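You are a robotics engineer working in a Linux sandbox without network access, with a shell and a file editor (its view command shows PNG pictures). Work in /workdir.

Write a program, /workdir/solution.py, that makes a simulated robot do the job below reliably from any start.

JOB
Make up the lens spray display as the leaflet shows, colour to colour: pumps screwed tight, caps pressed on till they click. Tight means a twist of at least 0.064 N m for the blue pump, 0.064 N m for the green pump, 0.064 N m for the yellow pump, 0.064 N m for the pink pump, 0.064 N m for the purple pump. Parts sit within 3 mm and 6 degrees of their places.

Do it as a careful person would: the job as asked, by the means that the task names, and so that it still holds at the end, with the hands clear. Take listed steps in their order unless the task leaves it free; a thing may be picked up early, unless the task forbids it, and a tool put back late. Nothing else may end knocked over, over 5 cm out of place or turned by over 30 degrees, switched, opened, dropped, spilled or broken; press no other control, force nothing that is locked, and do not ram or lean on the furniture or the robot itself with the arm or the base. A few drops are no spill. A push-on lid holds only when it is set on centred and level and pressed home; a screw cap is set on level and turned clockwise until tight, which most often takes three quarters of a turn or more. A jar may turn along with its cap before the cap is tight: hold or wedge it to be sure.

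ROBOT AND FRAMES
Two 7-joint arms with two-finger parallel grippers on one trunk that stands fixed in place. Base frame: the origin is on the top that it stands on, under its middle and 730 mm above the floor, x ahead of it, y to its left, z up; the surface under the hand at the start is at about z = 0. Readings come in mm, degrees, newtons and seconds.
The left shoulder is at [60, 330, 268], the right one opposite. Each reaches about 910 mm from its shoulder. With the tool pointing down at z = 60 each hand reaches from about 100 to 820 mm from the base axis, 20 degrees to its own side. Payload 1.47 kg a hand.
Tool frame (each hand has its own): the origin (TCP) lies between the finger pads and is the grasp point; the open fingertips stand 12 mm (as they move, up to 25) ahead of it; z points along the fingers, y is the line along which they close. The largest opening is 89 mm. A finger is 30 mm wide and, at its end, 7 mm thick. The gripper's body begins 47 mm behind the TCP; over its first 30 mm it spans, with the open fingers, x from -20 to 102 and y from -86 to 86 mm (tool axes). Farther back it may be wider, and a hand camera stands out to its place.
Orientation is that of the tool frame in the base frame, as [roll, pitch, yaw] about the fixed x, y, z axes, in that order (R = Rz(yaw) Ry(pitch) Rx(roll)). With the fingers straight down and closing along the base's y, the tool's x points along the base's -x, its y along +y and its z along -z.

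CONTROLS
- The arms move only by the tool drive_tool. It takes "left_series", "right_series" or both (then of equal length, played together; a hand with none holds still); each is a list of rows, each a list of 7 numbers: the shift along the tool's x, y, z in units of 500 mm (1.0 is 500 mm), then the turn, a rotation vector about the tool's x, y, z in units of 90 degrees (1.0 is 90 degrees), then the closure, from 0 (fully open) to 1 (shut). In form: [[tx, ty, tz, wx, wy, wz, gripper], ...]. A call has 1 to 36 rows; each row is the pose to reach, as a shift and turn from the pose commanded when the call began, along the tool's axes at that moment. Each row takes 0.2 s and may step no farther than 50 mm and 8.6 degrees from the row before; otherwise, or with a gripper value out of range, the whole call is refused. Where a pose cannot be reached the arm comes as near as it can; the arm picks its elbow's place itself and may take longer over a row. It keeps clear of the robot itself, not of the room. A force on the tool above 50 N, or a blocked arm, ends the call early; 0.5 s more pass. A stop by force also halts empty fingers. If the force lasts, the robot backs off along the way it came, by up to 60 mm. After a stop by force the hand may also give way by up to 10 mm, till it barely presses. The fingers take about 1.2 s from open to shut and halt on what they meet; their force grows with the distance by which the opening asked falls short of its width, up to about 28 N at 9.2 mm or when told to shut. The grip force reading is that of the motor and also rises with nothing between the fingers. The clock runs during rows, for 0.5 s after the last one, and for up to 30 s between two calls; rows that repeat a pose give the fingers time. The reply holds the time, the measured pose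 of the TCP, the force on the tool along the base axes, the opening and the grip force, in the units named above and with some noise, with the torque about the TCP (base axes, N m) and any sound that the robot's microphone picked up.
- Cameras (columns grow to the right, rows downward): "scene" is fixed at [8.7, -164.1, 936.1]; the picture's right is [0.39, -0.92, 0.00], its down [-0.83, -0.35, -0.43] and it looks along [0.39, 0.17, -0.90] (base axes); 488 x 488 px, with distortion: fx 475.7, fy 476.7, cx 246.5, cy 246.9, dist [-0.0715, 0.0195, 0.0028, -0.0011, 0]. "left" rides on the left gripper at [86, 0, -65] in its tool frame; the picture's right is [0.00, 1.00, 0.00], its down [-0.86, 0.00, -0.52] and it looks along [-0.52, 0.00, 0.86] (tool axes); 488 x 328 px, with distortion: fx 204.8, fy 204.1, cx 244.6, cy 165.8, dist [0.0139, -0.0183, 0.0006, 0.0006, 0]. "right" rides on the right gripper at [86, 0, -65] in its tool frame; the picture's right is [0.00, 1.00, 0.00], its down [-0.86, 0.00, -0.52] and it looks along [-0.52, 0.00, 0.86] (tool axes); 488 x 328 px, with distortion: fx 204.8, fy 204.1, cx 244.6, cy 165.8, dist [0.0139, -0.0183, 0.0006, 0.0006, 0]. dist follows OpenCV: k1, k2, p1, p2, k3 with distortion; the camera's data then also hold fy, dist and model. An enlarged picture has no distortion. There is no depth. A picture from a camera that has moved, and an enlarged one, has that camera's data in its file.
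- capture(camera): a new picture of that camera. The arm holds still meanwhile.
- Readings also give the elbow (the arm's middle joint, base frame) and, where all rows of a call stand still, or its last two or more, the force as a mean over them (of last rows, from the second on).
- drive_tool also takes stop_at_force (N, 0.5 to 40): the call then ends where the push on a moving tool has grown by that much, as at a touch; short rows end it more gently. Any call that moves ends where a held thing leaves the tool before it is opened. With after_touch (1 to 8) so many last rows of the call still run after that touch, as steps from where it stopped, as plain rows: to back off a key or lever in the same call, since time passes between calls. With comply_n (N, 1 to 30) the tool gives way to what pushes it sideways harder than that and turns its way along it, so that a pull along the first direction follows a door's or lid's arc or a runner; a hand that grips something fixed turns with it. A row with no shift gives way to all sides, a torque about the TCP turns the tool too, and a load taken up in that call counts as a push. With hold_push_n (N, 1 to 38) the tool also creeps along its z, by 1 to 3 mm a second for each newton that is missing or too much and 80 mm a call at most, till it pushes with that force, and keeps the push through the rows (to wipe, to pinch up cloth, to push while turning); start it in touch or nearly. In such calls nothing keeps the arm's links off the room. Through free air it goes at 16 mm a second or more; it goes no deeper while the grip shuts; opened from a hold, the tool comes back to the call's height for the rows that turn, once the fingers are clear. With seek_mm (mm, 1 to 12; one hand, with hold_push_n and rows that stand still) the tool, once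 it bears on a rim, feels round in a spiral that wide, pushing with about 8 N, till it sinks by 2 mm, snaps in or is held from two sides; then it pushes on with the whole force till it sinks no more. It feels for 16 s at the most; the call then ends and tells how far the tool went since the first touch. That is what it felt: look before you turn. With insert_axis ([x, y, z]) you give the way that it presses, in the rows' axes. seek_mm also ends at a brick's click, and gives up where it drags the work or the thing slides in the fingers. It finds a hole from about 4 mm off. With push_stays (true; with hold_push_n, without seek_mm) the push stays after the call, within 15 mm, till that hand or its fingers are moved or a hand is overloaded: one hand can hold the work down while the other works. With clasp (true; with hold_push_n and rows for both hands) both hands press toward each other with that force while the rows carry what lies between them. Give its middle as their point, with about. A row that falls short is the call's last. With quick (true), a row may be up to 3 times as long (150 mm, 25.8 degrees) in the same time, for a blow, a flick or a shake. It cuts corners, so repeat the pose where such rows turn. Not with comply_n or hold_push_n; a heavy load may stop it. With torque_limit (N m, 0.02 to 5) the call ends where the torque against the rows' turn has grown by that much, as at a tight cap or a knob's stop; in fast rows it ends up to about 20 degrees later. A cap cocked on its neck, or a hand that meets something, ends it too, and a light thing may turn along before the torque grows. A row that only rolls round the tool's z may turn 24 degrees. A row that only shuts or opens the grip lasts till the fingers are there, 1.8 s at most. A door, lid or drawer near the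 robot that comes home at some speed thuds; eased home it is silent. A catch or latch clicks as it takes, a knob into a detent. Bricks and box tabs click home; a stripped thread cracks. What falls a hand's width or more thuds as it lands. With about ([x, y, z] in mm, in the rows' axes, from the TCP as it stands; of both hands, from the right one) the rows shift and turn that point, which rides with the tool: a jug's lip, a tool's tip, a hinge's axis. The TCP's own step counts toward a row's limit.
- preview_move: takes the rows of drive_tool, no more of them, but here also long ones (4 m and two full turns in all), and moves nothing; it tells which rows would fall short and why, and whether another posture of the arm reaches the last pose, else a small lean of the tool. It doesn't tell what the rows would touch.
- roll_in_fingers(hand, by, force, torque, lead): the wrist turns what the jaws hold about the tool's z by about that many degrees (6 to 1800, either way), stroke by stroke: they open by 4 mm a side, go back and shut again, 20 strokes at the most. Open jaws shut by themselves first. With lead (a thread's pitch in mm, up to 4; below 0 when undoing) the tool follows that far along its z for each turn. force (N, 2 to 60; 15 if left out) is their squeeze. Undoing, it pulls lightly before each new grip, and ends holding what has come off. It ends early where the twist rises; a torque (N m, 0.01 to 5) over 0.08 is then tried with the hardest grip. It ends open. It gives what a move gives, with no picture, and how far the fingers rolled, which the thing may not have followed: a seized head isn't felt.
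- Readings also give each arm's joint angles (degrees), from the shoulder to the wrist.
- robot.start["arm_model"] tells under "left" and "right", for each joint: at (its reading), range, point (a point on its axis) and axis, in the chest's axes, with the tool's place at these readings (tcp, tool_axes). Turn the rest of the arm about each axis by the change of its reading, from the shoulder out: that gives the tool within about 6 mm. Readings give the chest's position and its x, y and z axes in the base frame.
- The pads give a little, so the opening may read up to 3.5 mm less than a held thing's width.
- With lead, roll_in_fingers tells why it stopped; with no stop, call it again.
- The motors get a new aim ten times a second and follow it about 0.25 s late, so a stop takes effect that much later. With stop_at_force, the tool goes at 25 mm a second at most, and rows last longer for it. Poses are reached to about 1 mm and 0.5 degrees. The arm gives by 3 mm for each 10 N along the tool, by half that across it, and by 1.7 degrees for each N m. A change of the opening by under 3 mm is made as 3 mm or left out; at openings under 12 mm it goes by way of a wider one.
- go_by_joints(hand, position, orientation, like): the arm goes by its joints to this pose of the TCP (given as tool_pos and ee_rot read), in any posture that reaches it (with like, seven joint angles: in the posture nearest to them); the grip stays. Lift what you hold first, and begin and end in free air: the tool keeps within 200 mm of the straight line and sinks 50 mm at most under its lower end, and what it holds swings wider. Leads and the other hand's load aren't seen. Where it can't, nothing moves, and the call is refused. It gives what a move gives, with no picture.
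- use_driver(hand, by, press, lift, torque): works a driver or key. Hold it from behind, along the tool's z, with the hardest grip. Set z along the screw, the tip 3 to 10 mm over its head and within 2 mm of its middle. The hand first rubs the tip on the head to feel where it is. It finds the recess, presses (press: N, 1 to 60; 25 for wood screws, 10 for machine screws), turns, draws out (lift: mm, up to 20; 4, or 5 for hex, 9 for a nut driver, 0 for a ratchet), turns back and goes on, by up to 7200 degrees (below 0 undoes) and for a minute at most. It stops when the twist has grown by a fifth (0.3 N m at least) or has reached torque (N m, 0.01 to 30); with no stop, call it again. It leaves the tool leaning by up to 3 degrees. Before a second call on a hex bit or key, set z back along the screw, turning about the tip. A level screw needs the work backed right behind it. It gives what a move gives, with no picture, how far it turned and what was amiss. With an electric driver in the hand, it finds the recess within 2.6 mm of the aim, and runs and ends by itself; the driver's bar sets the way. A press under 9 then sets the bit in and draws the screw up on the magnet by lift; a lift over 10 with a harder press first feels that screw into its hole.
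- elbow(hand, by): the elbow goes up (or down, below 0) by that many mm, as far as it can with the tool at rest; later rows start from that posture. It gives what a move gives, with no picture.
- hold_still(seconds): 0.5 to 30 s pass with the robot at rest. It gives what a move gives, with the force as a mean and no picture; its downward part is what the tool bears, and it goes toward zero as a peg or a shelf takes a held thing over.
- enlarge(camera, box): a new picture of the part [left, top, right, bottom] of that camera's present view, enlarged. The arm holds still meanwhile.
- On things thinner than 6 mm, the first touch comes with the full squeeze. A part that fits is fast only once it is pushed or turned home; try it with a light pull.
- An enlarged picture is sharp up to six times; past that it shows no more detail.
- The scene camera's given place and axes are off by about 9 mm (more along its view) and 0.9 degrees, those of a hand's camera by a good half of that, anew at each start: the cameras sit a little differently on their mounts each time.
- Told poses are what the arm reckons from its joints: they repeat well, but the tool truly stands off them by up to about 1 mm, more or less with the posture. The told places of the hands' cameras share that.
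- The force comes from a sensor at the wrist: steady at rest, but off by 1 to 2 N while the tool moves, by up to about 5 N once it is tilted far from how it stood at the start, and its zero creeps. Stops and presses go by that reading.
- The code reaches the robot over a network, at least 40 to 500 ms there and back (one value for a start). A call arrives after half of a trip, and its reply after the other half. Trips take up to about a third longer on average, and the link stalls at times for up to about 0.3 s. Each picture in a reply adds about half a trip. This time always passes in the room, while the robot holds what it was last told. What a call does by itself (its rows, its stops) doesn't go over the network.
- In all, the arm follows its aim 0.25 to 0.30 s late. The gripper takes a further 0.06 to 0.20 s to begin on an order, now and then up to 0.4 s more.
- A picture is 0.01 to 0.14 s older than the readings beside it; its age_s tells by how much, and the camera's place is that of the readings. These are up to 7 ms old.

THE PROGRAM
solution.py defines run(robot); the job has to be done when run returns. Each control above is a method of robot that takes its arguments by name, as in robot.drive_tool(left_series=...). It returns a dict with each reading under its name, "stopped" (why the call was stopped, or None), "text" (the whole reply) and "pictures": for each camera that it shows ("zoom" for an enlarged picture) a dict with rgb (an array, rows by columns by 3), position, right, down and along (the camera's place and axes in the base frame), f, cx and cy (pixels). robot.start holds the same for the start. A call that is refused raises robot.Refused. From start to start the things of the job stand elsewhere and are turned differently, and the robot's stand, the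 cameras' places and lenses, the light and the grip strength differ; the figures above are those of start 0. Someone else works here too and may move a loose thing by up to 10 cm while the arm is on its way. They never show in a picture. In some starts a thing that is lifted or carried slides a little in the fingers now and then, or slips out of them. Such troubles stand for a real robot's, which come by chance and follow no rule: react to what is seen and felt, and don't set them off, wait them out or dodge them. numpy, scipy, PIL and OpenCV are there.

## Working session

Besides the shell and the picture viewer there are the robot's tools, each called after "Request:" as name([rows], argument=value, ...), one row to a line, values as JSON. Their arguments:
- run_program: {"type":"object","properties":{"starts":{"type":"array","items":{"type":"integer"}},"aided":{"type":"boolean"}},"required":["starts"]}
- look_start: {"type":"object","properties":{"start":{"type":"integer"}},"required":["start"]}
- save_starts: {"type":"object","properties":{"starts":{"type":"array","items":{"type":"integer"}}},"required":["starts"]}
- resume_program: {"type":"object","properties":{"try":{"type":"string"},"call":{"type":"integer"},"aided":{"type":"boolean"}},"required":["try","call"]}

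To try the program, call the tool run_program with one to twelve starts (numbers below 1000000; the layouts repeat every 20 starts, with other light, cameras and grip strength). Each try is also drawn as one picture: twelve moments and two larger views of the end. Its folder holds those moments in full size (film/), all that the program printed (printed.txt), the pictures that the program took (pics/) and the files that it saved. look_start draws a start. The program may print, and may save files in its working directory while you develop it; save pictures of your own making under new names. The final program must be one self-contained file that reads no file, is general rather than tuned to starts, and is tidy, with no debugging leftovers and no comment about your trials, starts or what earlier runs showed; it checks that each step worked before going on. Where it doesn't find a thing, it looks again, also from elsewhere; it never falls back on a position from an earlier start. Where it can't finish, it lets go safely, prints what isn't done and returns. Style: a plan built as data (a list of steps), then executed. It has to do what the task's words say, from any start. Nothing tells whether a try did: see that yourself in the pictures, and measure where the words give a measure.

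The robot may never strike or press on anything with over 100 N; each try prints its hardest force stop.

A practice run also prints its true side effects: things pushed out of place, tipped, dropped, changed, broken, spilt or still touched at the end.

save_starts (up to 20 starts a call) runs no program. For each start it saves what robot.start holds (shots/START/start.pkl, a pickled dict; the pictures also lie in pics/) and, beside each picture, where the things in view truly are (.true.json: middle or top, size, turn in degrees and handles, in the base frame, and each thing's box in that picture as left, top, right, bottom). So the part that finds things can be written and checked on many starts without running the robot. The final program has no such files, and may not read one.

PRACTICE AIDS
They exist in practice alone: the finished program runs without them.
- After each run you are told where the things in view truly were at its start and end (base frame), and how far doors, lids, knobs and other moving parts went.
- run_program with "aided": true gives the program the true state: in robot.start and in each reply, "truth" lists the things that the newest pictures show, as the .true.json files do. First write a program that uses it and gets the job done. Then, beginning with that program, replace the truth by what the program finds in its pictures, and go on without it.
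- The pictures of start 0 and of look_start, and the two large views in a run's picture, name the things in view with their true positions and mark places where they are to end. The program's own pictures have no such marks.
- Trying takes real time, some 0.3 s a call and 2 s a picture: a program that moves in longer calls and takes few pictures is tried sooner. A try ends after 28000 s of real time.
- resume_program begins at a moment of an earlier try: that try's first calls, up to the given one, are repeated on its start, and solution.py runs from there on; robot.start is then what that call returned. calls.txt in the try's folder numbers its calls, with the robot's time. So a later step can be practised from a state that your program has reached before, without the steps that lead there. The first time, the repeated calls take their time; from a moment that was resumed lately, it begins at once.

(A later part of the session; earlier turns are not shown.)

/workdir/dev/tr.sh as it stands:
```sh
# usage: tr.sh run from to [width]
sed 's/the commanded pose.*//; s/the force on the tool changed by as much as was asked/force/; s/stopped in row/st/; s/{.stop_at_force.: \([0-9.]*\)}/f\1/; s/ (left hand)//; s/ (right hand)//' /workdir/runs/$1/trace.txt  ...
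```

View /workdir/runs/038_start101/film.png

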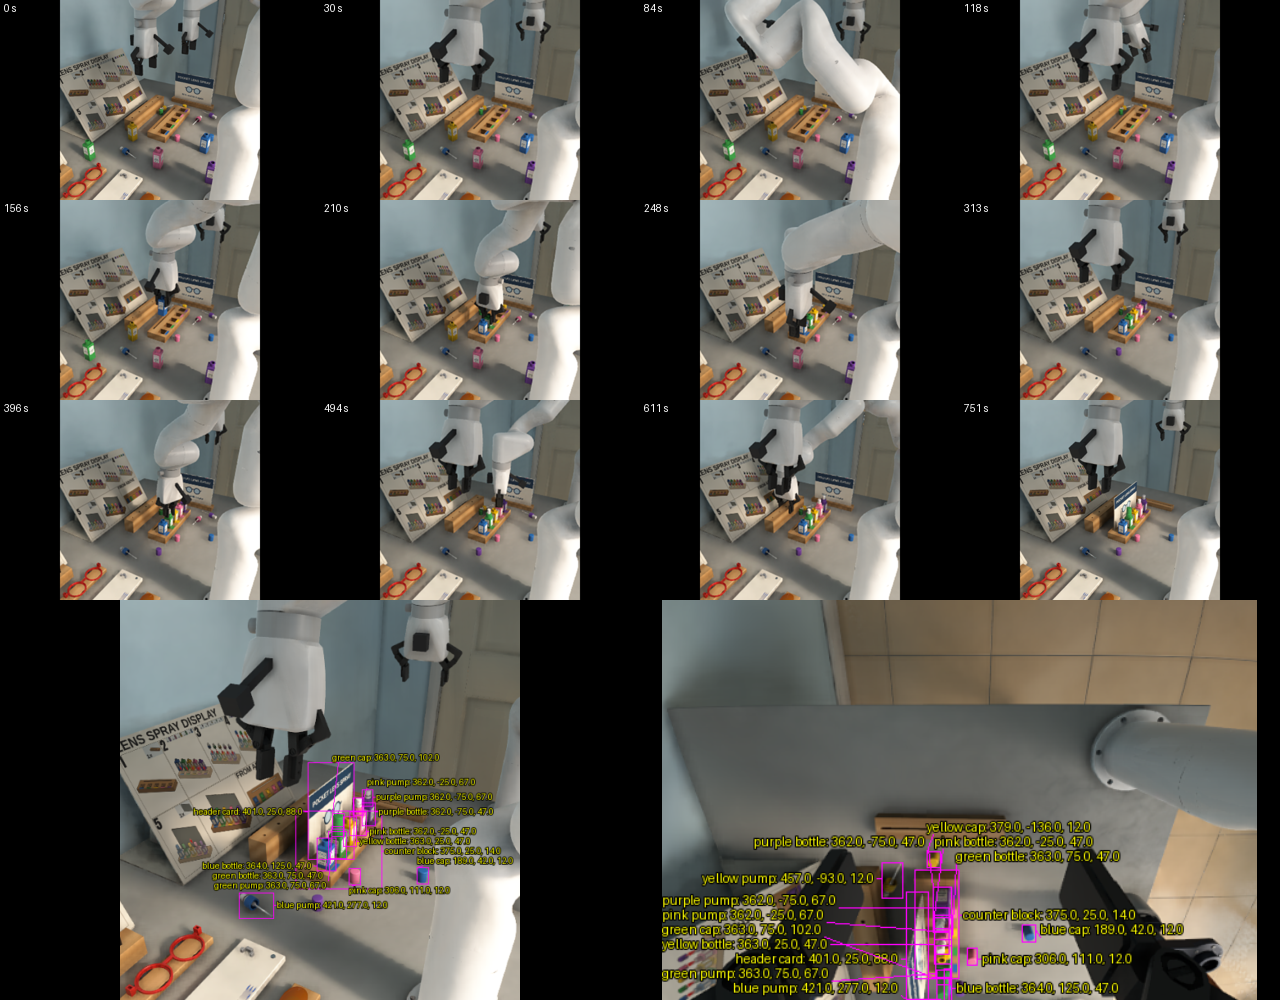

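```bash
cd /workdir && cat src/e_finding.py src/f_bench.py
```

```text
# ---------------------------------------------------------------- finding things

ON_TABLE = (20, 20, 0, 0, 0, 20)


@dataclass
class Stance:
    """A way in which a part can rest: its pose over a spot of the table, the height at which its colour shows,
    and the turns that differ."""
    rest: np.ndarray
    height: float
    yaws: range


STANCES = {
    "bottle": [Stance(shift(), 66, range(0, 90, 15)), Stance(shift(-14, 0, 14) @ turn(y=90), 24, range(0, 360, 10))],
    "pump": [Stance(shift(-8, 0, COLLAR_RADIUS) @ turn(y=90), 12, range(0, 360, 10)),
             Stance(shift(z=HOLDER_HEIGHT), HOLDER_HEIGHT + 8, range(1)),
             Stance(shift(-8, 0, 15.1) @ turn(y=104.6), 13, range(0, 360, 10))],
    "cap": [Stance(shift(), 14, range(1)), Stance(shift(-12, 0, 10) @ turn(y=90), 12, range(0, 180, 15))],
}


def around(pose, far, step, yaws=(0,)):
    """Level poses on a grid round a pose."""
    span = np.arange(-far, far + step / 2, step)
    return np.array([pose @ shift(x, y) for x, y in product(span, span)])[:, None] @ [turn(z=yaw) for yaw in yaws]


def match(views, edges, guesses, play=ON_TABLE, solids=(), give=3.0):
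    """Fits the outline, beginning at the best of the guesses; gives how well it then fits, and its pose."""
    guesses = np.reshape(guesses, (-1, 4, 4))
    rough = [view for view in views if view.wide] or views
    scores = likeness(rough, edges, guesses, solids, give)
    if scores.max() < 0.06:
        return 0.0, guesses[0]
    pose = fit(views, edges, guesses[scores.argmax()], play, (2 * give, give, 2, 1.5), solids)
    return likeness(views, edges, pose[None], solids)[0], pose


def best(matches):
    return max(matches, key=lambda found: found[0], default=(0.0, None))


def calibrate(views):
    """Finds how the cameras sit on the hands, from how they see the block and the open fingers; gives the
    block's pose."""
    edges, seen = outline("block"), []
    guesses = np.reshape([around(spot, 15, 5, (0, 180)) for spot in block_spots(views)], (-1, 4, 4))
    if not len(guesses):
        raise Trouble("the block is not found")
    block = guesses[likeness([view for view in views if view.wide], edges, guesses, give=5).argmax()]
    for view in views:
        score, pose = match([view], edges, around(block, 20, 5, (-3, 0, 3)), (20, 20, 10, 1.5, 1.5, 20))
        if score > 0.5:
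            seen.append((view, *sightings(view, edges, pose, 2)))
    hands = list(dict.fromkeys(view.hand for view in views))
    if any(sum(view.hand is hand for view, *_ in seen) < 2 for hand in hands):
        raise Trouble("the block is not seen well enough")
    play = np.r_[50, 50, 0.2, 0, 0, 50, np.tile((6, 6, 6, 0.6, 0.6, 0.6), len(hands))]
    done = np.zeros(len(play))
    for view in views:
        view.mask(fingers=False)
    for reach in (0, 0, 6, 4, 2, 1.5):
        fingers = [(view, *sightings(view, finger_edges(view.width), view.tool, reach)) for view in views if reach]
        rows = []
        for k, (view, points, planes, spread) in enumerate(seen + fingers):
            on_block = k < len(seen)
            gaps, by_thing, by_camera = misfit(view, block if on_block else view.tool, points, planes)
            slopes = np.hstack([by_thing * on_block] + [by_camera * (hand is view.hand) for hand in hands])
            rows.append((gaps, slopes, np.hypot(spread, 3 if on_block else reach / 8)))
        change = settle(*map(np.concatenate, zip(*rows)), play, done)
        done, block = done + change, block @ twist(change[:6])
        for hand, step in zip(hands, change[6:].reshape(-1, 6)):
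            hand.mount = hand.mount @ twist(step)
    for view in views:
        view.mask()
    return block


def block_spots(views):
    return spots(plan_view(views, "wood", BLOCK_HEIGHT - 8), 260, 80, 4)


def find_block(views, block, solids):
    return best(match(views, block.edges, around(spot, 15, 5, (0, 180)), solids=solids, give=4)
                for spot in block_spots(views))


def find_holder(views):
    plan = plan_view(views, "wood", HOLDER_HEIGHT)
    return best(match(views, outline("holder"), around(spot, 8, 4), give=4) for spot in spots(plan, 270, 44, 3))


def find_card(views):
    """The card in its stand, by the stand's wood or by the card's dark band."""
    guesses = spots(plan_view(views, "wood", 4), 220, 40, 10) + spots(plan_view(views, "navy", 136), 200, 24, 2)
    score, pose = best(match(views, outline("card"), around(spot @ shift(z=3), 24, 8, (-4, 0, 4)),
                             (20, 20, 0, 2, 0, 20), give=4) for spot in guesses)
    if not score:
        return score, pose
    stand_score, pose = match_in_stand(views, pose)
    return min(score, stand_score), pose


def match_in_stand(views, card):
    """Places the card by its stand, which shows well from every side."""
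    ground = flat(*card[:2, 3], heading(card[:, 0]))
    guesses = [ground @ shift(x, y) for x, y in product(range(-24, 25, 3), range(-6, 7, 3))]
    score, stand = match(views, outline("stand"), guesses, solids=Thing("card").solids(card))
    return score, stand @ shift(z=3)


def find_leaflets(views):
    """The leaflets that lean at the back of the table."""
    guesses = around(shift(550, 0), 0, 1, (-94, -90, -86)).reshape(1, -1, 4, 4)
    guesses = (np.array([shift(x, y) for x in range(-120, 130, 10) for y in range(-300, 760, 12)])[:, None] @ guesses)
    guesses = guesses.reshape(-1, 4, 4)
    scores = likeness([view for view in views if view.wide], outline("leaflet"), guesses, give=7)
    found = []
    for _ in range(2):
        score, pose = best(match(views, outline("leaflet"), guesses[k], give=8) for k in np.argsort(-scores)[:6])
        if score > 0.4:
            found.append(pose)
        scores[abs(guesses[:, 1, 3] - pose[1, 3]) < 400] = -1
    return found


def find_clutter(views, known, leaflets):
    """Solids over the wooden racks that are no part of this job. A rack by a leaflet holds tall things."""
    plan = np.minimum(plan_view(views, "wood", 8), plan_view(views, "wood", 24)) > 0.5
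    x, y = np.meshgrid(TABLE_X, TABLE_Y)
    points = np.stack([x, y, np.full(x.shape, 10)], -1)
    plan &= (x > 120) & (y > -380)
    for pose, half, _ in known:
        plan &= (abs(apply(inverse(pose), points)) > half + 22).any(-1)
    plan = cv2.morphologyEx(plan.astype(np.uint8), cv2.MORPH_CLOSE, np.ones((13, 3)))
    racks = [((TABLE_X[c] - 6, TABLE_Y[r] - 6), (TABLE_X[c + w - 1] + 6, TABLE_Y[r + h - 1] + 6))
             for c, r, w, h, area in cv2.connectedComponentsWithStats(plan)[2][1:] if area > 100 and h > 20]
    solids = []
    for (left, near), (right, far) in racks:
        far += 300 * (far > TABLE_Y[-5])
        tall = any(abs(pose[0, 3] - right) < 45 for pose in leaflets)
        solids.append(box(shift(), (left, near, 0), (right, far, HOLDER_HEIGHT if tall else 32)))
        if tall:
            solids.append(box(shift(), (left, near + 20, 0), (right + 20, far, 175)))
    if len(racks) > 1:
        solids.append(box(shift(), (*np.min(racks, (0, 1)), 0), (*np.max(racks, (0, 1)), 15)))
    return solids


def find_part(views, part, solids, others):
    """The best match for a part, away from the other things of its colour."""
    rough = [view for view in views if view.wide] or views
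    found = []
    for stance in STANCES[part.kind]:
        if best(found)[0] > 0.6:
            break
        edges = part.edges.moved(stance.rest)
        for spot in spots(plan_view(rough, part.colour, stance.height, solids), 22, 22, 6):
            score, pose = match(views, edges, around(spot, 3, 3, stance.yaws), ON_TABLE, solids, 2.5)
            if not any(inside(other.solids(), apply(pose, (0, 0, stance.height)), 4) for other in others):
                found.append((score, pose @ stance.rest))
            if best(found)[0] > 0.6:
                break
    score, pose = best(found)
    if part.kind == "cap" and score:
        mouths = likeness(views, CAP_MOUTH, np.array([pose, pose @ CAP_FLIPPED]), solids)
        if mouths[1] > mouths[0] + 0.25 * (lean(pose) < 45):
            pose = pose @ CAP_FLIPPED
    return score, pose


def is_lying_pump(thing):
    return thing.kind == "pump" and lean(thing.pose) > 45 and thing.pose[2, 3] < 20


def match_nearby(views, thing, pose, solids):
    """Fits a thing near a pose, from which it can have moved only over the table."""
    ground = flat(*pose[:2, 3], heading(pose[:, 2]))
    rest = inverse(ground) @ pose
    spin = 0 if thing.kind in ("pump", "cap") and abs(pose[2, 2]) > 0.7 else 5
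    score, ground = match(views, thing.edges.moved(rest), around(ground, 6, 2), (5, 5, 0, 0, 0, spin), solids, 2)
    return score, ground @ rest


def match_lying_pump(views, pump, solids):
    """Fits a pump as lying flat and as tipped onto its head. Only the finest edges tell the two apart."""
    def sharpness(pose):
        hiders = [*solids, *pump.solids(pose)]
        return sum(likeness([view], pump.edges, pose[None], hiders, 0.5)[0] for view in views if not view.wide)

    ground = flat(*pump.pose[:2, 3], heading(pump.pose[:, 2]))
    found = [match_nearby(views, pump, ground @ shift(along) @ stance.rest, solids)
             for stance in STANCES["pump"][::2] for along in (4, 12)]
    return found[np.argmax([sharpness(pose) - 0.09 * (lean(pose) > 95) for _, pose in found])]


def match_in_place(views, thing, solids):
    """Fits a thing that has moved little."""
    if thing.kind == "card":
        return match_in_stand(views, thing.pose)
    if is_lying_pump(thing) and len({view.hand for view in views}) > 1:
        return match_lying_pump(views, thing, solids)
    return match_nearby(views, thing, thing.pose, solids)


def match_in_hand(views, part, tool, grasp, solids):
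    """The grasp as it is now. Between the pads a part can slide and tip; that is believed only if it shows clearly."""
    pivot = grasp.copy()
    pivot[:3, 3] = 0, 0, apply(grasp, (0, 0, 18))[2]
    edges, held = part.edges.moved(inverse(pivot)), tool @ inverse(grasp) @ pivot

    def moves(shifts, turns):
        places = np.array([held @ shift(x, 0, z) for x, z in product(shifts, shifts)])
        return (places[:, None] @ [turn(y=angle) for angle in turns]).reshape(-1, 4, 4)

    same = likeness(views, edges, moves(np.arange(-1, 1.1, 0.5), (-1.5, 0, 1.5)), solids, 0.8).max()
    guesses = moves(np.arange(-9, 9.1, 1.2), range(-21, 22, 3))
    poses = np.array([fit(views, edges, guesses[k], (3, 0.3, 3, 0.4, 6, 0.4), (1.5, 1, 0.7), solids)
                      for k in np.argsort(-likeness(views, edges, guesses, give=0.8))[:5]])
    scores = likeness(views, edges, poses, solids, 0.8)
    slid = scores.max() > max(0.4, same + 0.1)
    return pivot @ inverse(poses[scores.argmax()]) @ tool if slid else grasp


def inside(solids, point, margin=0.0):
    return any((abs(apply(inverse(pose), point)) < half + margin).all() for pose, half, _ in solids)


# ---------------------------------------------------------------- the bench

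HOVER = 100.0
SURE, LIKELY, UNLIKELY = 0.45, 0.33, 0.15

# The arms keep over these till the table has been looked at, and over the last on every way through the air.
UNSEEN = [box(shift(), (x, -600, 0), (900, 900, z)) for x, z in ((100, 170), (520, 215), (590, 275))]
LOOSE_THINGS = box(shift(), (100, -450, 0), (700, 450, 85))


def lookout(x, y, z, yaw, tilt):
    """The tool's pose that puts its camera at a place."""
    return shift(x, y, z) @ aim(yaw, tilt) @ shift(*-CAMERA_PLACE)


PARKING = {"left": lookout(330, 400, 400, -90, 10), "right": lookout(330, -400, 400, 90, 10)}
LOOKOUTS = {"left": [(480, 130, 420, -15, 22), (330, 60, 370, -70, 22), (190, 130, 370, 25, 22)],
            "right": [(190, -130, 370, -25, 22), (330, -90, 370, 70, 22), (480, -170, 420, 15, 22)]}


class Bench:
    """The two hands, and what is known of the things on the table."""

    def __init__(self, robot):
        self.link = Link(robot)
        self.hands = [Hand(self.link, name) for name in HANDS]
        self.block, self.holder, self.card = Thing("block"), Thing("holder"), Thing("card")
        self.stand = Thing("stand", base=self.card, lost=False)
        self.parts = {(kind, colour): Thing(kind, colour) for kind in ("bottle", "pump", "cap") for colour in COLOURS}
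        self.things = [self.block, self.holder, self.card, self.stand, *self.parts.values()]
        self.fixtures = MAST + PEDESTALS + UNSEEN
        self.surveyed = False
        self.holder_home = None     # where the holder stood before it was slid aside
        self.done = set()           # the parts that are fitted for good, and the other steps that are over
        self.tours = 0
        self.rng = np.random.default_rng(0)
        for hand in self.hands:
            space = Space(hand.arm, self.fixtures, NO_ARM, FULL_OPENING)
            hand.parking = space.postures([PARKING[hand.name]], hand.joints)[0]

    def solids(self, *without):
        """All that is in the way, but for the things named and those in the hands."""
        without += tuple(hand.load for hand in self.hands)
        return self.fixtures + [solid for thing in self.things if thing not in without for solid in thing.solids()]

    def move(self, thing, pose):
        """Notes a thing's new pose, and moves along what is fixed to it."""
        for rider in self.riders(thing):
            rider.pose = pose @ inverse(thing.pose) @ rider.pose
        thing.pose, thing.lost, thing.searches = pose, False, 0

    def riders(self, thing):
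        return [rider for rider in self.things if rider.base is thing]

    def put_on_block(self, part):
        part.base = self.block
        self.block.filled = tuple(rider.colour for rider in self.riders(self.block) if rider.kind == "bottle")

    def take_off_block(self, part):
        part.base, part.lost = None, True
        self.block.filled = tuple(rider.colour for rider in self.riders(self.block) if rider.kind == "bottle")
        self.done.discard(part)

    def other(self, hand):
        return self.hands[hand is self.hands[0]]

    # ---- ways through the air

    def space(self, hand, width, *without):
        """The room of a hand while the other is parked."""
        other = self.other(hand)
        return Space(hand.arm, self.solids(*without), other.spheres(other.parking), width)

    def go(self, hand, postures):
        """Takes the arm, with its load, to the first of the postures that it can get to."""
        other, load, upright = self.other(hand), None, None
        if hand.load:
            load = hand.load.spheres()
            load[:, :3] = apply(inverse(hand.grasp), load[:, :3])
            if hand.load.kind in ("bottle", "card") and lean(hand.load_pose) < 15:
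                upright = hand.grasp[2, :3]
        space = Space(hand.arm, self.solids() + [LOOSE_THINGS], other.spheres(other.joints), hand.width, load)
        for posture in postures[:3]:
            route = space.route(hand.joints, posture, self.rng, upright)
            if route is not None:
                for joints in route[1:]:
                    expect_free(hand.swing(joints))
                return
        raise Trouble(f"the {hand.name} arm finds no way there")

    def is_parked(self, hand):
        return abs(hand.joints - hand.parking).max() < 10

    def park(self, hand):
        if not self.is_parked(hand):
            self.go(hand, [hand.parking])

    def travel(self, hand, postures):
        self.park(self.other(hand))
        self.go(hand, postures)

    def nearer_first(self, *poses):
        """The hands, the one on the side of the poses first; the one at work is a little ahead."""
        y = np.mean([pose[1, 3] for pose in poses])
        return sorted(self.hands, key=lambda hand: 60 * self.is_parked(hand) - hand.arm.side * y)

    # ---- looking

    def look(self, hand, *close_ups):
        """A picture from the hand, and an enlarged one round each set of points."""
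        wide = self.view(hand, self.link.call("capture", camera=hand.name)["pictures"][hand.name])
        return [wide] + [self.enlarge(hand, wide.box_round(points)) for points in close_ups]

    def look_with_both(self, hand, points):
        return self.look(hand, points) + self.look(self.other(hand), points)

    def enlarge(self, hand, part):
        return self.view(hand, self.link.call("enlarge", camera=hand.name, box=part)["pictures"]["zoom"])

    def view(self, hand, picture):
        other = self.other(hand)
        return View(picture, hand, other.spheres(other.joints))

    def tour(self):
        """Takes each hand round its lookouts, placed a little otherwise each time, and gives the views from each."""
        spread = np.array([30, 30, 15, 15, 4]) * (self.tours > 0)
        self.tours += 1
        for hand in self.hands:
            if hand.load:
                continue
            if hand.width < FULL_OPENING - 3:
                hand.grip(FULL_OPENING)
            space = self.space(hand, FULL_OPENING)
            for place in (*LOOKOUTS[hand.name], None):
                if place is None:
                    self.park(hand)
                else:
                    postures = space.postures([lookout(*place + spread * self.rng.uniform(-1, 1, 5))], hand.joints)
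                    if not len(postures):
                        continue
                    (self.travel if self.surveyed else self.go)(hand, postures)
                yield self.look(hand) + [self.enlarge(hand, part) for part in ([0, 0, 298, 200], [190, 0, 488, 200])]

    def find(self, thing, views):
        """The best match for a thing anywhere in the views; it counts for less if they show little of it."""
        if thing.kind == "block":
            score, pose = find_block(views, thing, self.hiders(thing, *self.riders(thing)))
        elif thing.kind == "holder":
            score, pose = find_holder(views)
        elif thing.kind == "card":
            score, pose = find_card(views)
        else:
            others = [part for part in self.parts.values() if part.colour == thing.colour and not part.lost]
            score, pose = find_part(views, thing, self.hiders(thing), [part for part in others if part is not thing])
        if score:
            score *= min(1, 3 * max(view.sees(apply(pose, thing.edges.point)).mean() for view in views))
        return score, pose

    def hiders(self, *without):
        """All that can stand in a line of sight, but for the things named."""
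        held = [hand for hand in self.hands if hand.load and hand.load not in without]
        return self.solids(*without) + [solid for hand in held for solid in hand.load.solids(hand.load_pose)]

    def refind(self, thing, views, least=LIKELY, trust=LIKELY):
        """Fits a thing anew where it was. If it fits less than least there, looks for it all over the views.
        A new pose is taken only if it fits better than trust."""
        score, pose = match_in_place(views, thing, self.hiders(thing)) if thing.pose is not None else (0.0, None)
        if score < least:
            (score, pose), least = self.find(thing, views), max(least, trust)
        if score > trust:
            self.move(thing, pose)
        thing.lost = score < least
        return score

    def watch(self, views, *besides):
        """Follows the loose things that are near and in plain view, since someone may have moved them."""
        wide = views[0]
        for thing in self.things:
            if thing.base or thing.lost or thing in (*besides, self.stand, *(hand.load for hand in self.hands)):
                continue
            corners = apply(thing.pose, thing.corners)
            near = norm(corners - wide.pose[:3, 3]).min() < 330
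            if near and wide.sees(corners, self.hiders(thing, *self.riders(thing))).mean() > 0.8:
                self.refind(thing, views, UNLIKELY, SURE)

    def search(self, wanted):
        """Goes round the lookouts till the wanted things are found, and those that turn out to have moved too."""
        given_up = [thing for thing in self.things if thing.lost and thing not in wanted]
        for thing in wanted:
            thing.searches += 1
        views = []
        for more in self.tour():
            views = views[-6:] + more
            self.watch(more)
            lost = [thing for thing in self.things if thing.lost and thing not in given_up]
            for thing in lost:
                least = SURE if thing.searches < 2 else LIKELY
                if len(views) > 3:
                    self.refind(thing, views, least, least)
            if not any(thing.lost for thing in lost):
                break


def expect_free(reply):
    if reply["stopped"]:
        raise Trouble(reply["stopped"])
```

```bash
cd /workdir && sh dev/tr.sh 038_start101 1 400 200 | grep -v "^ *[0-9]* *[0-9.]*     [lr] " | head -220
```

```text
   1    0.0 STEP survey 1
  36   47.5   refind blue bottle 0.55 24 [0. 0. 0. 0. 0. 0.]  
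  36   47.5   refind green bottle 0.61 24 [0. 0. 0. 0. 0. 0.]  
  36   47.5   refind yellow bottle 0.58 24 [0. 0. 0. 0. 0. 0.]  
  36   47.5   refind pink bottle 0.69 24 [0. 0. 0. 0. 0. 0.]  
  36   47.5   refind purple bottle 0.60 24 [0. 0. 0. 0. 0. 0.]  
  36   47.5   refind blue pump 0.25 24 [0. 0. 0. 0. 0. 0.] LOST 
  36   47.5   refind green pump 0.72 24 [0. 0. 0. 0. 0. 0.]  
  36   47.5   refind yellow pump 0.60 24 [0. 0. 0. 0. 0. 0.]  
  36   47.5   refind pink pump 0.67 24 [0. 0. 0. 0. 0. 0.]  
  36   47.5   refind purple pump 0.69 24 [0. 0. 0. 0. 0. 0.]  
  36   47.5   refind blue cap 0.61 24 [0. 0. 0. 0. 0. 0.]  
  36   47.5   refind green cap 0.83 24 [0. 0. 0. 0. 0. 0.]  
  36   47.5   refind yellow cap 0.80 24 [0. 0. 0. 0. 0. 0.]  
  36   47.5   refind pink cap 0.79 24 [0. 0. 0. 0. 0. 0.]  
  36   47.5   refind purple cap 0.80 24 [0. 0. 0. 0. 0. 0.]  
  36   47.5 search ['blue pump']
  44   85.9   watch blue pump 0.39 6 [0. 0. 0. 0. 0. 0.] LOST 
  52   99.7   watch blue pump 0.33 9 [0. 0. 0. 0. 0. 0.] LOST 
  56  108.3   watch blue pump 0.39 9 [0. 0. 0. 0. 0. 0.] LOST 
  60  118.1   watch blue pump 0.34 9 [0. 0. 0. 0. 0. 0.] LOST 
  64  124.0   watch blue pump 0.31 9 [0. 0. 0. 0. 0. 0.] LOST 
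  68  129.7   watch blue pump 0.31 9 [0. 0. 0. 0. 0. 0.] LOST 
  68  129.7 STEP clear round block 1
  68  129.7 STEP seat bottle (blue bottle) 1
  68  129.7 TAKE blue bottle left lean 0 0 at [190.6 121.8  -0. ]
  72  141.8   refind blue bottle 0.87 2 [ 0.8  0.3 -0.   0.  -0.  -0.2]  
  74  148.6   gripped 28.10 [0.9 0.  0.1 0.  0.  0. ]
  77  155.7   refind block 0.72 1 [ 0.6  0.  -0.   0.  -0.   0. ]  
  77  155.7   sight [ 0.1  0.  -0.3  0.  -0.   0. ]
  80  159.6   refind block 0.67 2 [-0.1 -0.1  0.  -0.   0.  -0.1]  
  80  159.6   sight [-0.5  0.   0.5 -0.   0.1 -0. ]
  85  166.4   refind block 0.83 2 [ 0.3  0.1 -0.  -0.   0.  -0.4]  
  85  166.4   sight [-0.3 -0.   0.1 -0.1  0.2 -0. ]
  85  166.4   offset blue bottle 0.74 -0.09 None None
  85  166.4 STEP seat bottle (green bottle) 1
  85  166.4 TAKE green bottle left lean 0 0 at [530.6 355.2  -0. ]
  89  173.2   refind green bottle 0.80 2 [-1.   0.2 -0.   0.  -0.   0.5]  
  91  179.9   gripped 28.10 [-0.3  0.   0.4  0.   0.   0. ]
  94  183.3   refind block 0.82 1 [-0.8 -0.3  0.   0.   0.   0.2]  
  94  183.3   sight [ 0.1 -0.   0.3  0.  -0.   0. ]
  94  183.3   watch blue cap 0.34 1 [-0.  0.  0. -0. -0. -0.]  
  97  187.2   refind block 0.81 2 [-0.2  0.4  0.   0.   0.   0.1]  
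  97  187.2   sight [ 0.1 -0.   0.5  0.   0.   0. ]
 105  213.6   refind block 0.72 2 [-5.  -5.7  0.  -0.  -0.  -0.4]  
 105  213.6   sight [ 0.7 -0.2  1.2 -0.1 -0.2  0. ]
 105  213.6   offset green bottle 0.64 0.90 None None
 105  213.6 STEP seat bottle (yellow bottle) 1
 105  213.6 TAKE yellow bottle left lean 0 0 at [462.5 189.8   0. ]
 109  216.6   refind yellow bottle 0.80 2 [0.1 0.3 0.  0.  0.  0. ]  
 111  223.2   gripped 28.10 [-0.1  0.  -0.5  0.   0.   0. ]
 114  229.7   refind block 0.64 1 [ 0.6  0.4  0.   0.   0.  -0.1]  
 114  229.7   sight [-0.  -0.   0.3  0.   0.  -0. ]
 114  229.7   watch yellow pump 0.55 1 [-0.  -0.1 -6.3 -0.4 -0.   0. ]  
 117  233.8   refind block 0.70 2 [0.3 0.5 0.  0.  0.  0.3]  
 117  233.8   sight [-0.2  0.   1.2  0.1  0.  -0.1]
 122  240.4   refind block 0.75 2 [ 0.3 -0.2  0.  -0.  -0.  -0.2]  
 122  240.4   sight [-0.3 -0.   0.6 -0.1  0.   0.1]
 122  240.4   offset yellow bottle 0.75 0.59 None None
 122  240.4 STEP seat bottle (pink bottle) 1
 122  240.4 TAKE pink bottle left lean 0 0 at [303.8 271.8  -0. ]
 126  248.3   refind pink bottle 0.89 2 [ 0.2 -0.3  0.   0.  -0.  -0.4]  
 128  255.1   gripped 28.10 [ 0.4  0.  -0.4  0.   0.   0. ]
 131  262.9   refind block 0.64 1 [-0.6 -0.1  0.  -0.  -0.   0. ]  
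 131  262.9   sight [-0.2 -0.1  0.8 -0.1  0.1 -0. ]
 131  262.9   watch yellow pump 0.56 1 [ 0.  -0.4  6.   0.2 -0.  -0. ]  
 131  262.9   watch blue cap 0.39 1 [-0.  0.  0. -0. -0. -0.]  
 134  267.1   refind block 0.68 2 [ 0.2  0.3  0.  -0.   0.   0.1]  
 134  267.1   sight [-0.3 -0.2  1.  -0.2  0.1 -0.1]
 140  275.6   refind block 0.67 2 [ 0.3 -0.2  0.  -0.  -0.   0.1]  
 140  275.6   sight [-0.5  0.   1.8  0.1  0.1  0.1]
 140  275.6   offset pink bottle 0.65 -0.36 None None
 140  275.6 STEP seat bottle (purple bottle) 1
 140  275.6 TAKE purple bottle right lean 20 20 at [129.1 252.    0. ]
 145  281.9   refind purple bottle 0.85 2 [-0.5 -0.8 -0.   0.  -0.  -0.9]  
 147  288.4   gripped 28.10 [-0.7  0.  -0.7 -0.  -0.   0. ]
 151  295.2   refind block 0.67 1 [ 0.3  0.3 -0.  -0.   0.  -0.4]  
 151  295.2   sight [-0.2 -0.   0.  -0.   0.3  0. ]
 154  299.2   refind block 0.78 2 [ 0.3 -0.4  0.  -0.  -0.   0.3]  
 154  299.2   sight [-0.4 -0.3  0.4 -0.2  0.   0.1]
 160  307.2   refind block 0.75 2 [-0.2 -0.3 -0.  -0.   0.   0.3]  
 160  307.2   sight [-0.2 -0.1  0.1 -0.2  0.2 -0. ]
 160  307.2   offset purple bottle 0.73 -0.33 None None
 160  307.2 search ['blue pump']
 170  325.9   watch blue pump 0.40 6 [0. 0. 0. 0. 0. 0.]  
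 170  325.9 STEP fit pump (blue pump) 1
 170  325.9 !! fit pump (blue pump) : the blue pump is hard to get at
 170  325.9 recover
 170  325.9 STEP fit pump (green pump) 1
 170  325.9 TAKE green pump right lean 12 80 at [ 466.9 -271.3   11.4]
 177  337.2   refind green pump 0.78 4 [-0.  -0.5 -0.6  0.  -0.  -0. ]  
 179  344.2   gripped 22.30 [ 0.5  0.   0.2 -0.   0.   0. ]
 183  352.6   refind block 0.62 1 [-1.2  0.3 -0.  -0.   0.  -0.1]  
 183  352.6   sight [-0.2 -0.2  0.4 -0.1  0.1  0. ]
 186  355.6   refind block 0.72 2 [ 0.2 -0.2 -0.  -0.   0.  -0.1]  
 186  355.6   sight [-0.  -0.1  0.1 -0.1  0.  -0. ]
 189  365.1 SCREW green pump left 320.00
 194  370.7   refind block 0.78 2 [ 0.2  0.5 -0.  -0.   0.   0. ]  
 194  370.7   sight [-0.  -0.  -0.1 -0.1  0.1  0. ]
 214  414.2 STEP fit pump (yellow pump) 1
 214  414.2 !! fit pump (yellow pump) : the yellow pump is hard to get at
 214  414.2 recover
 214  414.2 STEP fit pump (pink pump) 1
 214  414.2 TAKE pink pump right lean 20 70 at [281.4 -56.6  11.4]
 221  421.6   refind pink pump 0.67 4 [-0.   0.7 -0.1  0.1  0.  -0. ]  
 221  421.6   watch green cap 0.32 4 [-0.  0.  0. -0.  0. -0.]  
 223  428.9   gripped 22.70 [ 0.6 -0.  -0.5  0.   0.  -0. ]
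 227  434.5   refind block 0.53 1 [-2.1  2.7  0.  -0.   0.   0.7]  
 227  434.5   sight [ 1.  -1.3  0.6 -0.   0.1 -0.2]
 230  437.2   refind block 0.50 2 [ 0.2 -0.6  0.  -0.   0.   0.4]  
 230  437.2   sight [ 1.4 -2.2  1.1  0.   0.1 -1. ]
 233  447.2 SCREW pink pump right 320.00
 237  451.6   refind block 0.70 2 [ 1.1 -2.6  0.  -0.  -0.  -1.3]  
 237  451.6   sight [ 0.3 -0.4  0.4 -0.4 -0.2 -0.1]
 257  495.5 STEP fit pump (purple pump) 1
 257  495.5 TAKE purple pump right lean 50 40 at [ 245.2 -129.3   11.4]
 264  504.7   refind purple pump 0.89 4 [-0.  -0.3  0.  -1.1  0.  -0. ]  
 264  504.7   watch green cap 0.24 4 [-0.  0.  0. -0.  0. -0.]  
 266  511.8   gripped 22.70 [0.2 0.  0.3 0.  0.  0. ]
 268  513.3 REFUSED go_by_joints was refused: it found no way there; nothing moved
 270  519.9   refind block 0.75 1 [ 1.   1.1  0.  -0.  -0.   0.1]  
 270  519.9   sight [-0.3 -0.7  0.8 -0.2  0.  -0.1]
 273  522.7   refind block 0.84 2 [ 0.1  0.1  0.  -0.  -0.  -0.2]  
 273  522.7   sight [-0.4 -1.   0.9 -0.1  0.1  0.1]
 276  532.4 SCREW purple pump right 320.00
 280  536.1   refind block 0.70 2 [-1.1 -0.8 -0.  -0.  -0.   0.2]  
 280  536.1   sight [-0.1 -0.1 -0.3 -0.2 -0.1  0. ]
 300  580.0 STEP fit pump (blue pump) 2
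 300  580.0 !! fit pump (blue pump) : no hand can get at the blue pump
 300  580.0 recover
 300  580.0 STEP fit pump (yellow pump) 2
 300  580.0 !! fit pump (yellow pump) : no hand can get at the yellow pump
 300  580.0 recover
 300  580.0 STEP fit pump (blue pump) 3
 300  580.0 !! fit pump (blue pump) : no hand can get at the blue pump
 300  580.0 recover
 300  580.0 STEP fit pump (yellow pump) 3
 300  580.0 !! fit pump (yellow pump) : no hand can get at the yellow pump
 300  580.0 recover
 300  580.0 STEP fit pump (blue pump) 4
 300  580.0 !! fit pump (blue pump) : no hand can get at the blue pump
 300  580.0 recover
 300  580.0 STEP fit pump (yellow pump) 4
 300  580.0 !! fit pump (yellow pump) : no hand can get at the yellow pump
 300  580.0 recover
 300  580.0 STEP fit pump (blue pump) 5
 300  580.0 !! fit pump (blue pump) : no hand can get at the blue pump
 300  580.0 recover
 300  580.0 STEP fit pump (yellow pump) 5
 300  580.0 !! fit pump (yellow pump) : no hand can get at the yellow pump
 300  580.0 recover
 300  580.0 STEP fit pump (blue pump) 6
 300  580.0 !! fit pump (blue pump) : no hand can get at the blue pump
 300  580.0 recover
 300  580.0 STEP fit pump (yellow pump) 6
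 300  580.0 !! fit pump (yellow pump) : no hand can get at the yellow pump
 300  580.0 recover
 300  580.0 STEP fit pump (blue pump) 7
 300  580.0 !! fit pump (blue pump) : no hand can get at the blue pump
 300  580.0 recover
 300  580.0 STEP fit pump (yellow pump) 7
 300  580.0 !! fit pump (yellow pump) : no hand can get at the yellow pump
 300  580.0 recover
 300  580.0 STEP fit pump (blue pump) 8
 300  580.0 !! fit pump (blue pump) : no hand can get at the blue pump
 300  580.0 recover
 300  580.0 STEP fit pump (yellow pump) 8
 300  580.0 !! fit pump (yellow pump) : no hand can get at the yellow pump
 300  580.0 recover
 300  580.0 STEP press cap (blue cap) 1
 300  580.0 !! press cap (blue cap) : its pump is not screwed on
 300  580.0 recover
 300  580.0 STEP press cap (green cap) 1
 300  580.0 !! press cap (green cap) : the green cap is hard to get at
 300  580.0 recover
 300  580.0 STEP press cap (yellow cap) 1
 300  580.0 !! press cap (yellow cap) : its pump is not screwed on
 300  580.0 recover
 300  580.0 STEP press cap (pink cap) 1
 300  580.0 !! press cap (pink cap) : the pink cap is hard to get at
 300  580.0 recover
 300  580.0 STEP press cap (purple cap) 1
 300  580.0 !! press cap (purple cap) : the purple cap is hard to get at
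 300  580.0 recover
 300  580.0 STEP press cap (blue cap) 2
 300  580.0 !! press cap (blue cap) : its pump is not screwed on
 300  580.0 recover
 300  580.0 STEP press cap (green cap) 2
 300  580.0 slide [ 8. -0.]
 300  580.0 TAKE holder right lean 0 0 at [504.9  20.1  -0. ]
 304  603.9   refind holder 0.80 2 [-0.   0.1 -0.  -0.   0.  -0.1]  
 306  611.0   gripped 43.90 [-0.4  0.   0.7  0.   0.   0. ]
 312  616.7   refind holder 0.76 1 [ 0.  -0.1  0.   0.   0.  -0.1]  
 312  616.7 TAKE green cap right lean 20 20 at [458.  -36.5  -0. ]
 316  620.0   refind green cap 0.64 2 [-0.1  0.  -0.   0.  -0.   0. ]  
 318  626.4   gripped 19.40 [ 0.5  0.   0.7 -0.  -0.  -0. ]
 321  629.6   refind block 0.57 1 [ 0.2 -0.5  0.   0.  -0.  -0.1]  
 321  629.6   sight [ 0.   0.2  0.2  0.3 -0.  -0. ]
 324  634.0   refind block 0.64 2 [ 0.1 -0.1 -0.   0.  -0.  -0. ]  
 324  634.0   sight [ 0.2  0.  -0.5  0.1 -0.1 -0. ]
 328  643.0 STEP press cap (yellow cap) 2
 328  643.0 !! press cap (yellow cap) : its pump is not screwed on
 328  643.0 recover
 328  643.0 STEP press cap (pink cap) 2
 328  643.0 !! press cap (pink cap) : no hand can get at the pink cap
 328  643.0 recover
 328  643.0 STEP press cap (purple cap) 2
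 328  643.0 !! press cap (purple cap) : no hand can get at the purple cap
 328  643.0 recover
 328  643.0 STEP press cap (blue cap) 3
 328  643.0 !! press cap (blue cap) : its pump is not screwed on
 328  643.0 recover
 328  643.0 STEP press cap (yellow cap) 3
 328  643.0 !! press cap (yellow cap) : its pump is not screwed on
 328  643.0 recover
 328  643.0 STEP press cap (pink cap) 3
 328  643.0 !! press cap (pink cap) : no hand can get at the pink cap
 328  643.0 recover
 328  643.0 STEP press cap (purple cap) 3
 328  643.0 !! press cap (purple cap) : no hand can get at the purple cap
```

```bash
cd /workdir && cat src/h_handling.py
```

```text
# ---------------------------------------------------------------- taking and putting down

def take(bench, way, thing, *onward):
    """Goes over a thing, looks where it is now, and shuts the fingers on it."""
    hand, planned = way.hand, thing.pose @ way.grasp
    hand.grip(best_opening(bench, hand, thing, planned))
    bench.travel(hand, reaching(bench, hand, thing, planned, *onward))
    views = (bench.look_with_both if is_lying_pump(thing) else bench.look)(hand, apply(thing.pose, thing.corners))
    bench.refind(thing, views)
    bench.watch(views, thing)
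    tool = thing.pose @ way.grasp
    if thing.lost or differ(planned, tool, 10, 10):
        raise Trouble(f"the {thing} is not where it was")
    if bench.space(hand, hand.width, thing).hand_gap([tool])[0] < 0.5:
        raise Trouble(f"there is less room round the {thing} than it seemed")
    if hand.line(*down_to(tool), stop_at_force=5)["stopped"]:
        if differ(hand.pose, tool, 3, 2):
            thing.failed, thing.lost = (*thing.failed, tool), True
            raise Trouble(f"the hand did not get down to the {thing}")
        hand.rise(1.5)
    error, opening = inverse(tool) @ hand.pose, hand.width
    hand.grip(0)
    if not fills(thing, hand):
        thing.failed, thing.lost = (*thing.failed, tool), True
        hand.grip(opening)
        raise Trouble(f"the fingers did not shut on the {thing} as they should")
    hand.load, hand.grasp = thing, way.grasp @ shift(error[0, 3], 0, error[2, 3])


def fills(thing, hand):
    """Whether the fingers stand as they do when they hold this thing."""
    width = GRIPS[thing.kind].width
    return max(1.2, width - 4) < hand.width < width + 2.5


def lift(bench, way, thing):
    take(bench, way, thing)
    for rider in bench.riders(thing):
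        rider.base = None
    expect_free(way.hand.line(down_to(way.hand.pose)[0]))
    check_load(way.hand)


def bring(bench, hand, goals):
    """Carries the load to where it hangs over the best of the goals, and gives that goal."""
    part = hand.load
    way = best_way(bench, part, goals, AMPLE_GAP) or best_way(bench, part, goals, LEAST_GAP)
    if way is None:
        raise Trouble(f"the {part} cannot be put there as it is held")
    bench.travel(hand, reaching(bench, hand, part, way.goal @ hand.grasp))
    return way.goal


def check_load(hand):
    if not fills(hand.load, hand):
        raise Trouble(f"the {hand.load} has left the fingers")


def note_slide(bench, hand):
    """Looks from two sides how the load sits in the fingers by now."""
    views = bench.look_with_both(hand, apply(hand.load_pose, hand.load.corners))
    hand.grasp = match_in_hand(views[1::2], hand.load, hand.pose, hand.grasp, bench.solids())


def let_go(bench, hand, pose):
    """Opens the fingers on a load that has come to rest at a pose, and draws the hand back."""
    thing = hand.load
    hand.grip(best_opening(bench, hand, thing, hand.pose))
    bench.move(thing, pose)
    hand.load, thing.failed = None, ()
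    expect_free(hand.rise(HOVER))


def put_down(bench, hand, goals):
    """Sets the load down at one of the goals, and looks how it has come to rest."""
    part, goal = hand.load, bring(bench, hand, goals)
    check_load(hand)
    bench.watch(bench.look(hand))
    end = goal @ hand.grasp
    if not hand.line(shift(z=HOVER) @ end, shift(z=15) @ end, stop_at_force=4)["stopped"]:
        hand.line(shift(z=-4) @ end, pace=2, stop_at_force=2.5)
    if hand.height > end[2, 3] + 25:
        part.pose = None
        raise Trouble(f"the {part} met something before it was down")
    let_go(bench, hand, goal)
    bench.refind(part, bench.look(hand, apply(goal, part.corners)), SURE)


def unload(bench, hand):
    """Frees a hand: its load goes where it came from or to an open place, if need be just as it is held."""
    part = hand.load
    places = [part.pose] + [place for place in islice(resting_places(bench, part), 10) if bench.rng.random() < 0.6]
    goals = np.reshape([spins(part, place) for place in places if place is not None], (-1, 4, 4))
    if not len(goals) or best_way(bench, part, goals, LEAST_GAP) is None:
        goals = np.array([flat(x, y) @ aim(yaw) @ inverse(hand.grasp)
                          for x, y, _ in open_spots(bench, part) for yaw in range(0, 360, 90)])
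        low = min(apply(goals[0], part.corners)[:, 2].min(), (goals[0] @ hand.grasp)[2, 3] - 27)
        goals = shift(z=1 - low) @ goals
    put_down(bench, hand, goals)


def lay_aside(bench, part, least_gap, onward=None):
    """Moves a part to an open place, one from which it can go on to the onward goals; tells whether it could."""
    if not len(pick_costs(bench.solids(part), part, least_gap)[0]):
        return False
    for place in islice(resting_places(bench, part), 14):
        goals = spins(part, place)
        way = best_way(bench, part, goals, least_gap)
        if way and (onward is None or part.pose[2, 2] < -0.7 or best_way(bench, part, onward, least_gap, place)):
            lift(bench, way, part)
            put_down(bench, way.hand, goals)
            return True
    return False


def slide_holder(bench, goal):
    """Slides the pump holder over the table; tells whether a hand could."""
    holder = bench.holder
    way = best_way(bench, holder, goal[None], LEAST_GAP)
    if way is None or not len(reaching(bench, way.hand, holder, holder.pose @ way.grasp, goal @ way.grasp)):
        return False
    hand = way.hand
    take(bench, way, holder, goal @ way.grasp)
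    if bench.holder_home is None:
        bench.holder_home = holder.pose
    hand.rise(2.5)
    hand.line(shift(z=2.5) @ goal @ hand.grasp, pace=5, turn_pace=1.5, stop_at_force=7)
    hand.rise(-3)
    let_go(bench, hand, flat(*hand.load_pose[:2, 3], heading(hand.load_pose[:, 0])))
    views = bench.look(hand)
    bench.refind(holder, views)
    bench.watch(views, holder)
    return True


def make_room(bench, part, least_gap):
    """Moves the holder or a loose part that keeps the fingers from a part; tells whether it did."""
    holder = bench.holder
    picks, costs = (values[:60] for values in pick_costs(bench.solids(part, holder), part, least_gap))
    loose = [other for other in bench.parts.values() if not (other.base or other.lost)]
    carries = any(other.pose[2, 3] > HOLDER_HEIGHT - 5 for other in loose)
    if len(picks) and not carries and np.isinf(crowding(holder.solids(), part, picks, least_gap)).any():
        poses, travel = slides(bench)
        totals = travel / 12 + [(costs + crowding(holder.solids(pose), part, picks, least_gap)).min() for pose in poses]
        for k in np.argsort(totals)[:4]:
            if np.isfinite(totals[k]) and travel[k] and slide_holder(bench, poses[k]):
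                return True
    loose.sort(key=lambda other: norm(other.pose[:3, 3] - part.pose[:3, 3]))
    for other in [other for other in loose if other is not part][:2]:
        if len(pick_costs(bench.solids(part, other), part, least_gap)[0]) and lay_aside(bench, other, least_gap):
            return True
    return False


def fetch(bench, part, goals, insist):
    """Takes up a part so that it can go to one of the goals, and gives the hand. If it is hard to get at,
    that is put off, unless insist is set: then it is first laid elsewhere, or room is made."""
    for hand in bench.hands:
        if hand.load is part:
            return hand
    if part.lost:
        raise Trouble(f"the {part} is not found")
    for least_gap in (AMPLE_GAP, LEAST_GAP):
        for _ in range(3):
            if way := best_way(bench, part, goals, least_gap):
                lift(bench, way, part)
                return way.hand
            if not insist:
                raise Trouble(f"the {part} is hard to get at")
            if part is bench.card or not (lay_aside(bench, part, least_gap, goals) or make_room(bench, part, least_gap)):
                break
    raise Trouble(f"no hand can get at the {part}")


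# ---------------------------------------------------------------- fitting parts to the display

@dataclass
class Seat:
    """How high over its pocket's floor a kind of part is let go, how far it has gone in by then, and by how much
    it may stop short of that.

    A stout part that meets a rim feels round for the opening. A slender one would tip in the fingers;
    it is raised and tried again a little to one side, the way it can slide between the pads."""
    height: float
    depth: float
    slack: float = 10.0
    feels: bool = True
    asides: tuple = (0, 0, 0)


SEATS = {"bottle": Seat(0, 20),
         "pump": Seat(BOTTLE_HEIGHT, TUBE_LENGTH, 4.5, False, (0, 4, -4)),
         "cap": Seat(SHOULDER + COLLAR_HEIGHT, PUMP_HEIGHT - COLLAR_HEIGHT)}


def seat_of(part):
    """Where a part is let go, in the block's frame."""
    return SLOT if part.kind == "card" else POCKETS[part.colour] @ shift(z=SEATS[part.kind].height)


def sight_block(bench, hand, views):
    """The block's pose as the hand that took the views has to take it, the arm's own small errors included.
    Where they show it poorly, the other hand looks too."""
    block = bench.block
    if match_in_place(views, block, bench.hiders(block))[0] < SURE:
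        bench.refind(block, views + bench.look(bench.other(hand), apply(block.pose, block.corners)), 0.25)
    else:
        bench.refind(block, views)
    if block.lost:
        raise Trouble("the block is not where it was")
    return fit(views, block.edges, block.pose, (2, 2, 0.7, 0.15, 0.15, 1), (2.5, 1.5, 1), bench.hiders(block))


def hang_over_seat(bench, hand):
    """Carries the load over its seat, wherever the block is by now; gives its goal in the block's frame."""
    for _ in range(3):
        before = bench.block.pose
        goal = inverse(before) @ bring(bench, hand, spins(hand.load, before @ seat_of(hand.load)))
        views = bench.look(hand)
        sight_block(bench, hand, views)
        bench.watch(views, bench.block)
        if not differ(before, bench.block.pose, 10, 5):
            return goal
    raise Trouble("the block does not stay in its place")


def insert(bench, hand):
    """Lowers the load into its seat till it bears; gives its pose there and what was heard."""
    part, seat = hand.load, SEATS[hand.load.kind]
    goal = hang_over_seat(bench, hand)
    for aside in seat.asides:
        over = shift(z=seat.depth + 10) @ bench.block.pose @ goal
        above = shift(z=max(0, hand.height - (over @ hand.grasp)[2, 3])) @ over
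        if hand.line(above @ hand.grasp, over @ hand.grasp, stop_at_force=4)["stopped"]:
            hand.rise(10)
        check_load(hand)
        views = bench.look(hand, np.vstack([apply(shift(z=z) @ over, part.corners) for z in (0, -25)]))
        pose = sight_block(bench, hand, views) @ goal
        end = pose @ hand.grasp
        end[:3, 3] += apply(turn(z=heading(end[:, 1]) - 90), (aside, 0, 0))
        heard = hand.line(shift(z=seat.depth + 5) @ end, shift(z=-7) @ end, pace=2.5, stop_at_force=3)["text"]

        def is_short(by):
            return hand.height > end[2, 3] + by and "snap" not in heard

        if seat.feels and is_short(seat.depth / 2):
            heard += hand.rise(end[2, 3] - 7 - hand.height, pace=2, stop_at_force=7)["text"]
        if seat.feels and is_short(seat.depth / 2):
            down = (-hand.pose[2, :3]).tolist()
            heard += hand.drive([hand.pose] * 3, hold_push_n=5, seek_mm=3, insert_axis=down)["text"]
            heard += hand.rise(end[2, 3] - 7 - hand.height, pace=2.5, stop_at_force=3)["text"]
        check_load(hand)
        if not is_short(seat.slack):
            return bench.block.pose @ goal, heard
        hand.rise(end[2, 3] + seat.depth + 12 - hand.height, pace=10)
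        if part.kind == "bottle":
            note_slide(bench, hand)
    raise Trouble(f"the {part} does not go into its place")


def offset_from(bench, views, block_pose, part):
    """How well a part on the block is seen at its pose, and how much higher than that it stands."""
    pose = block_pose @ inverse(bench.block.pose) @ part.pose
    guesses = [pose @ shift(z=z) for z in np.arange(-3, 13, 1.5)]
    score, found = match(views, outline(part.kind, part.colour, pale="any"), guesses, (0.6, 0.6, 3, 1, 1, 1),
                         bench.hiders(part), 1.2)
    return score, (inverse(pose) @ found)[2, 3]


def is_seated(bench, views, block_pose, part):
    """Whether a part is seen to sit on the block where it should."""
    score, height = offset_from(bench, views, block_pose, part)
    return score > UNLIKELY and abs(height) < 6
```

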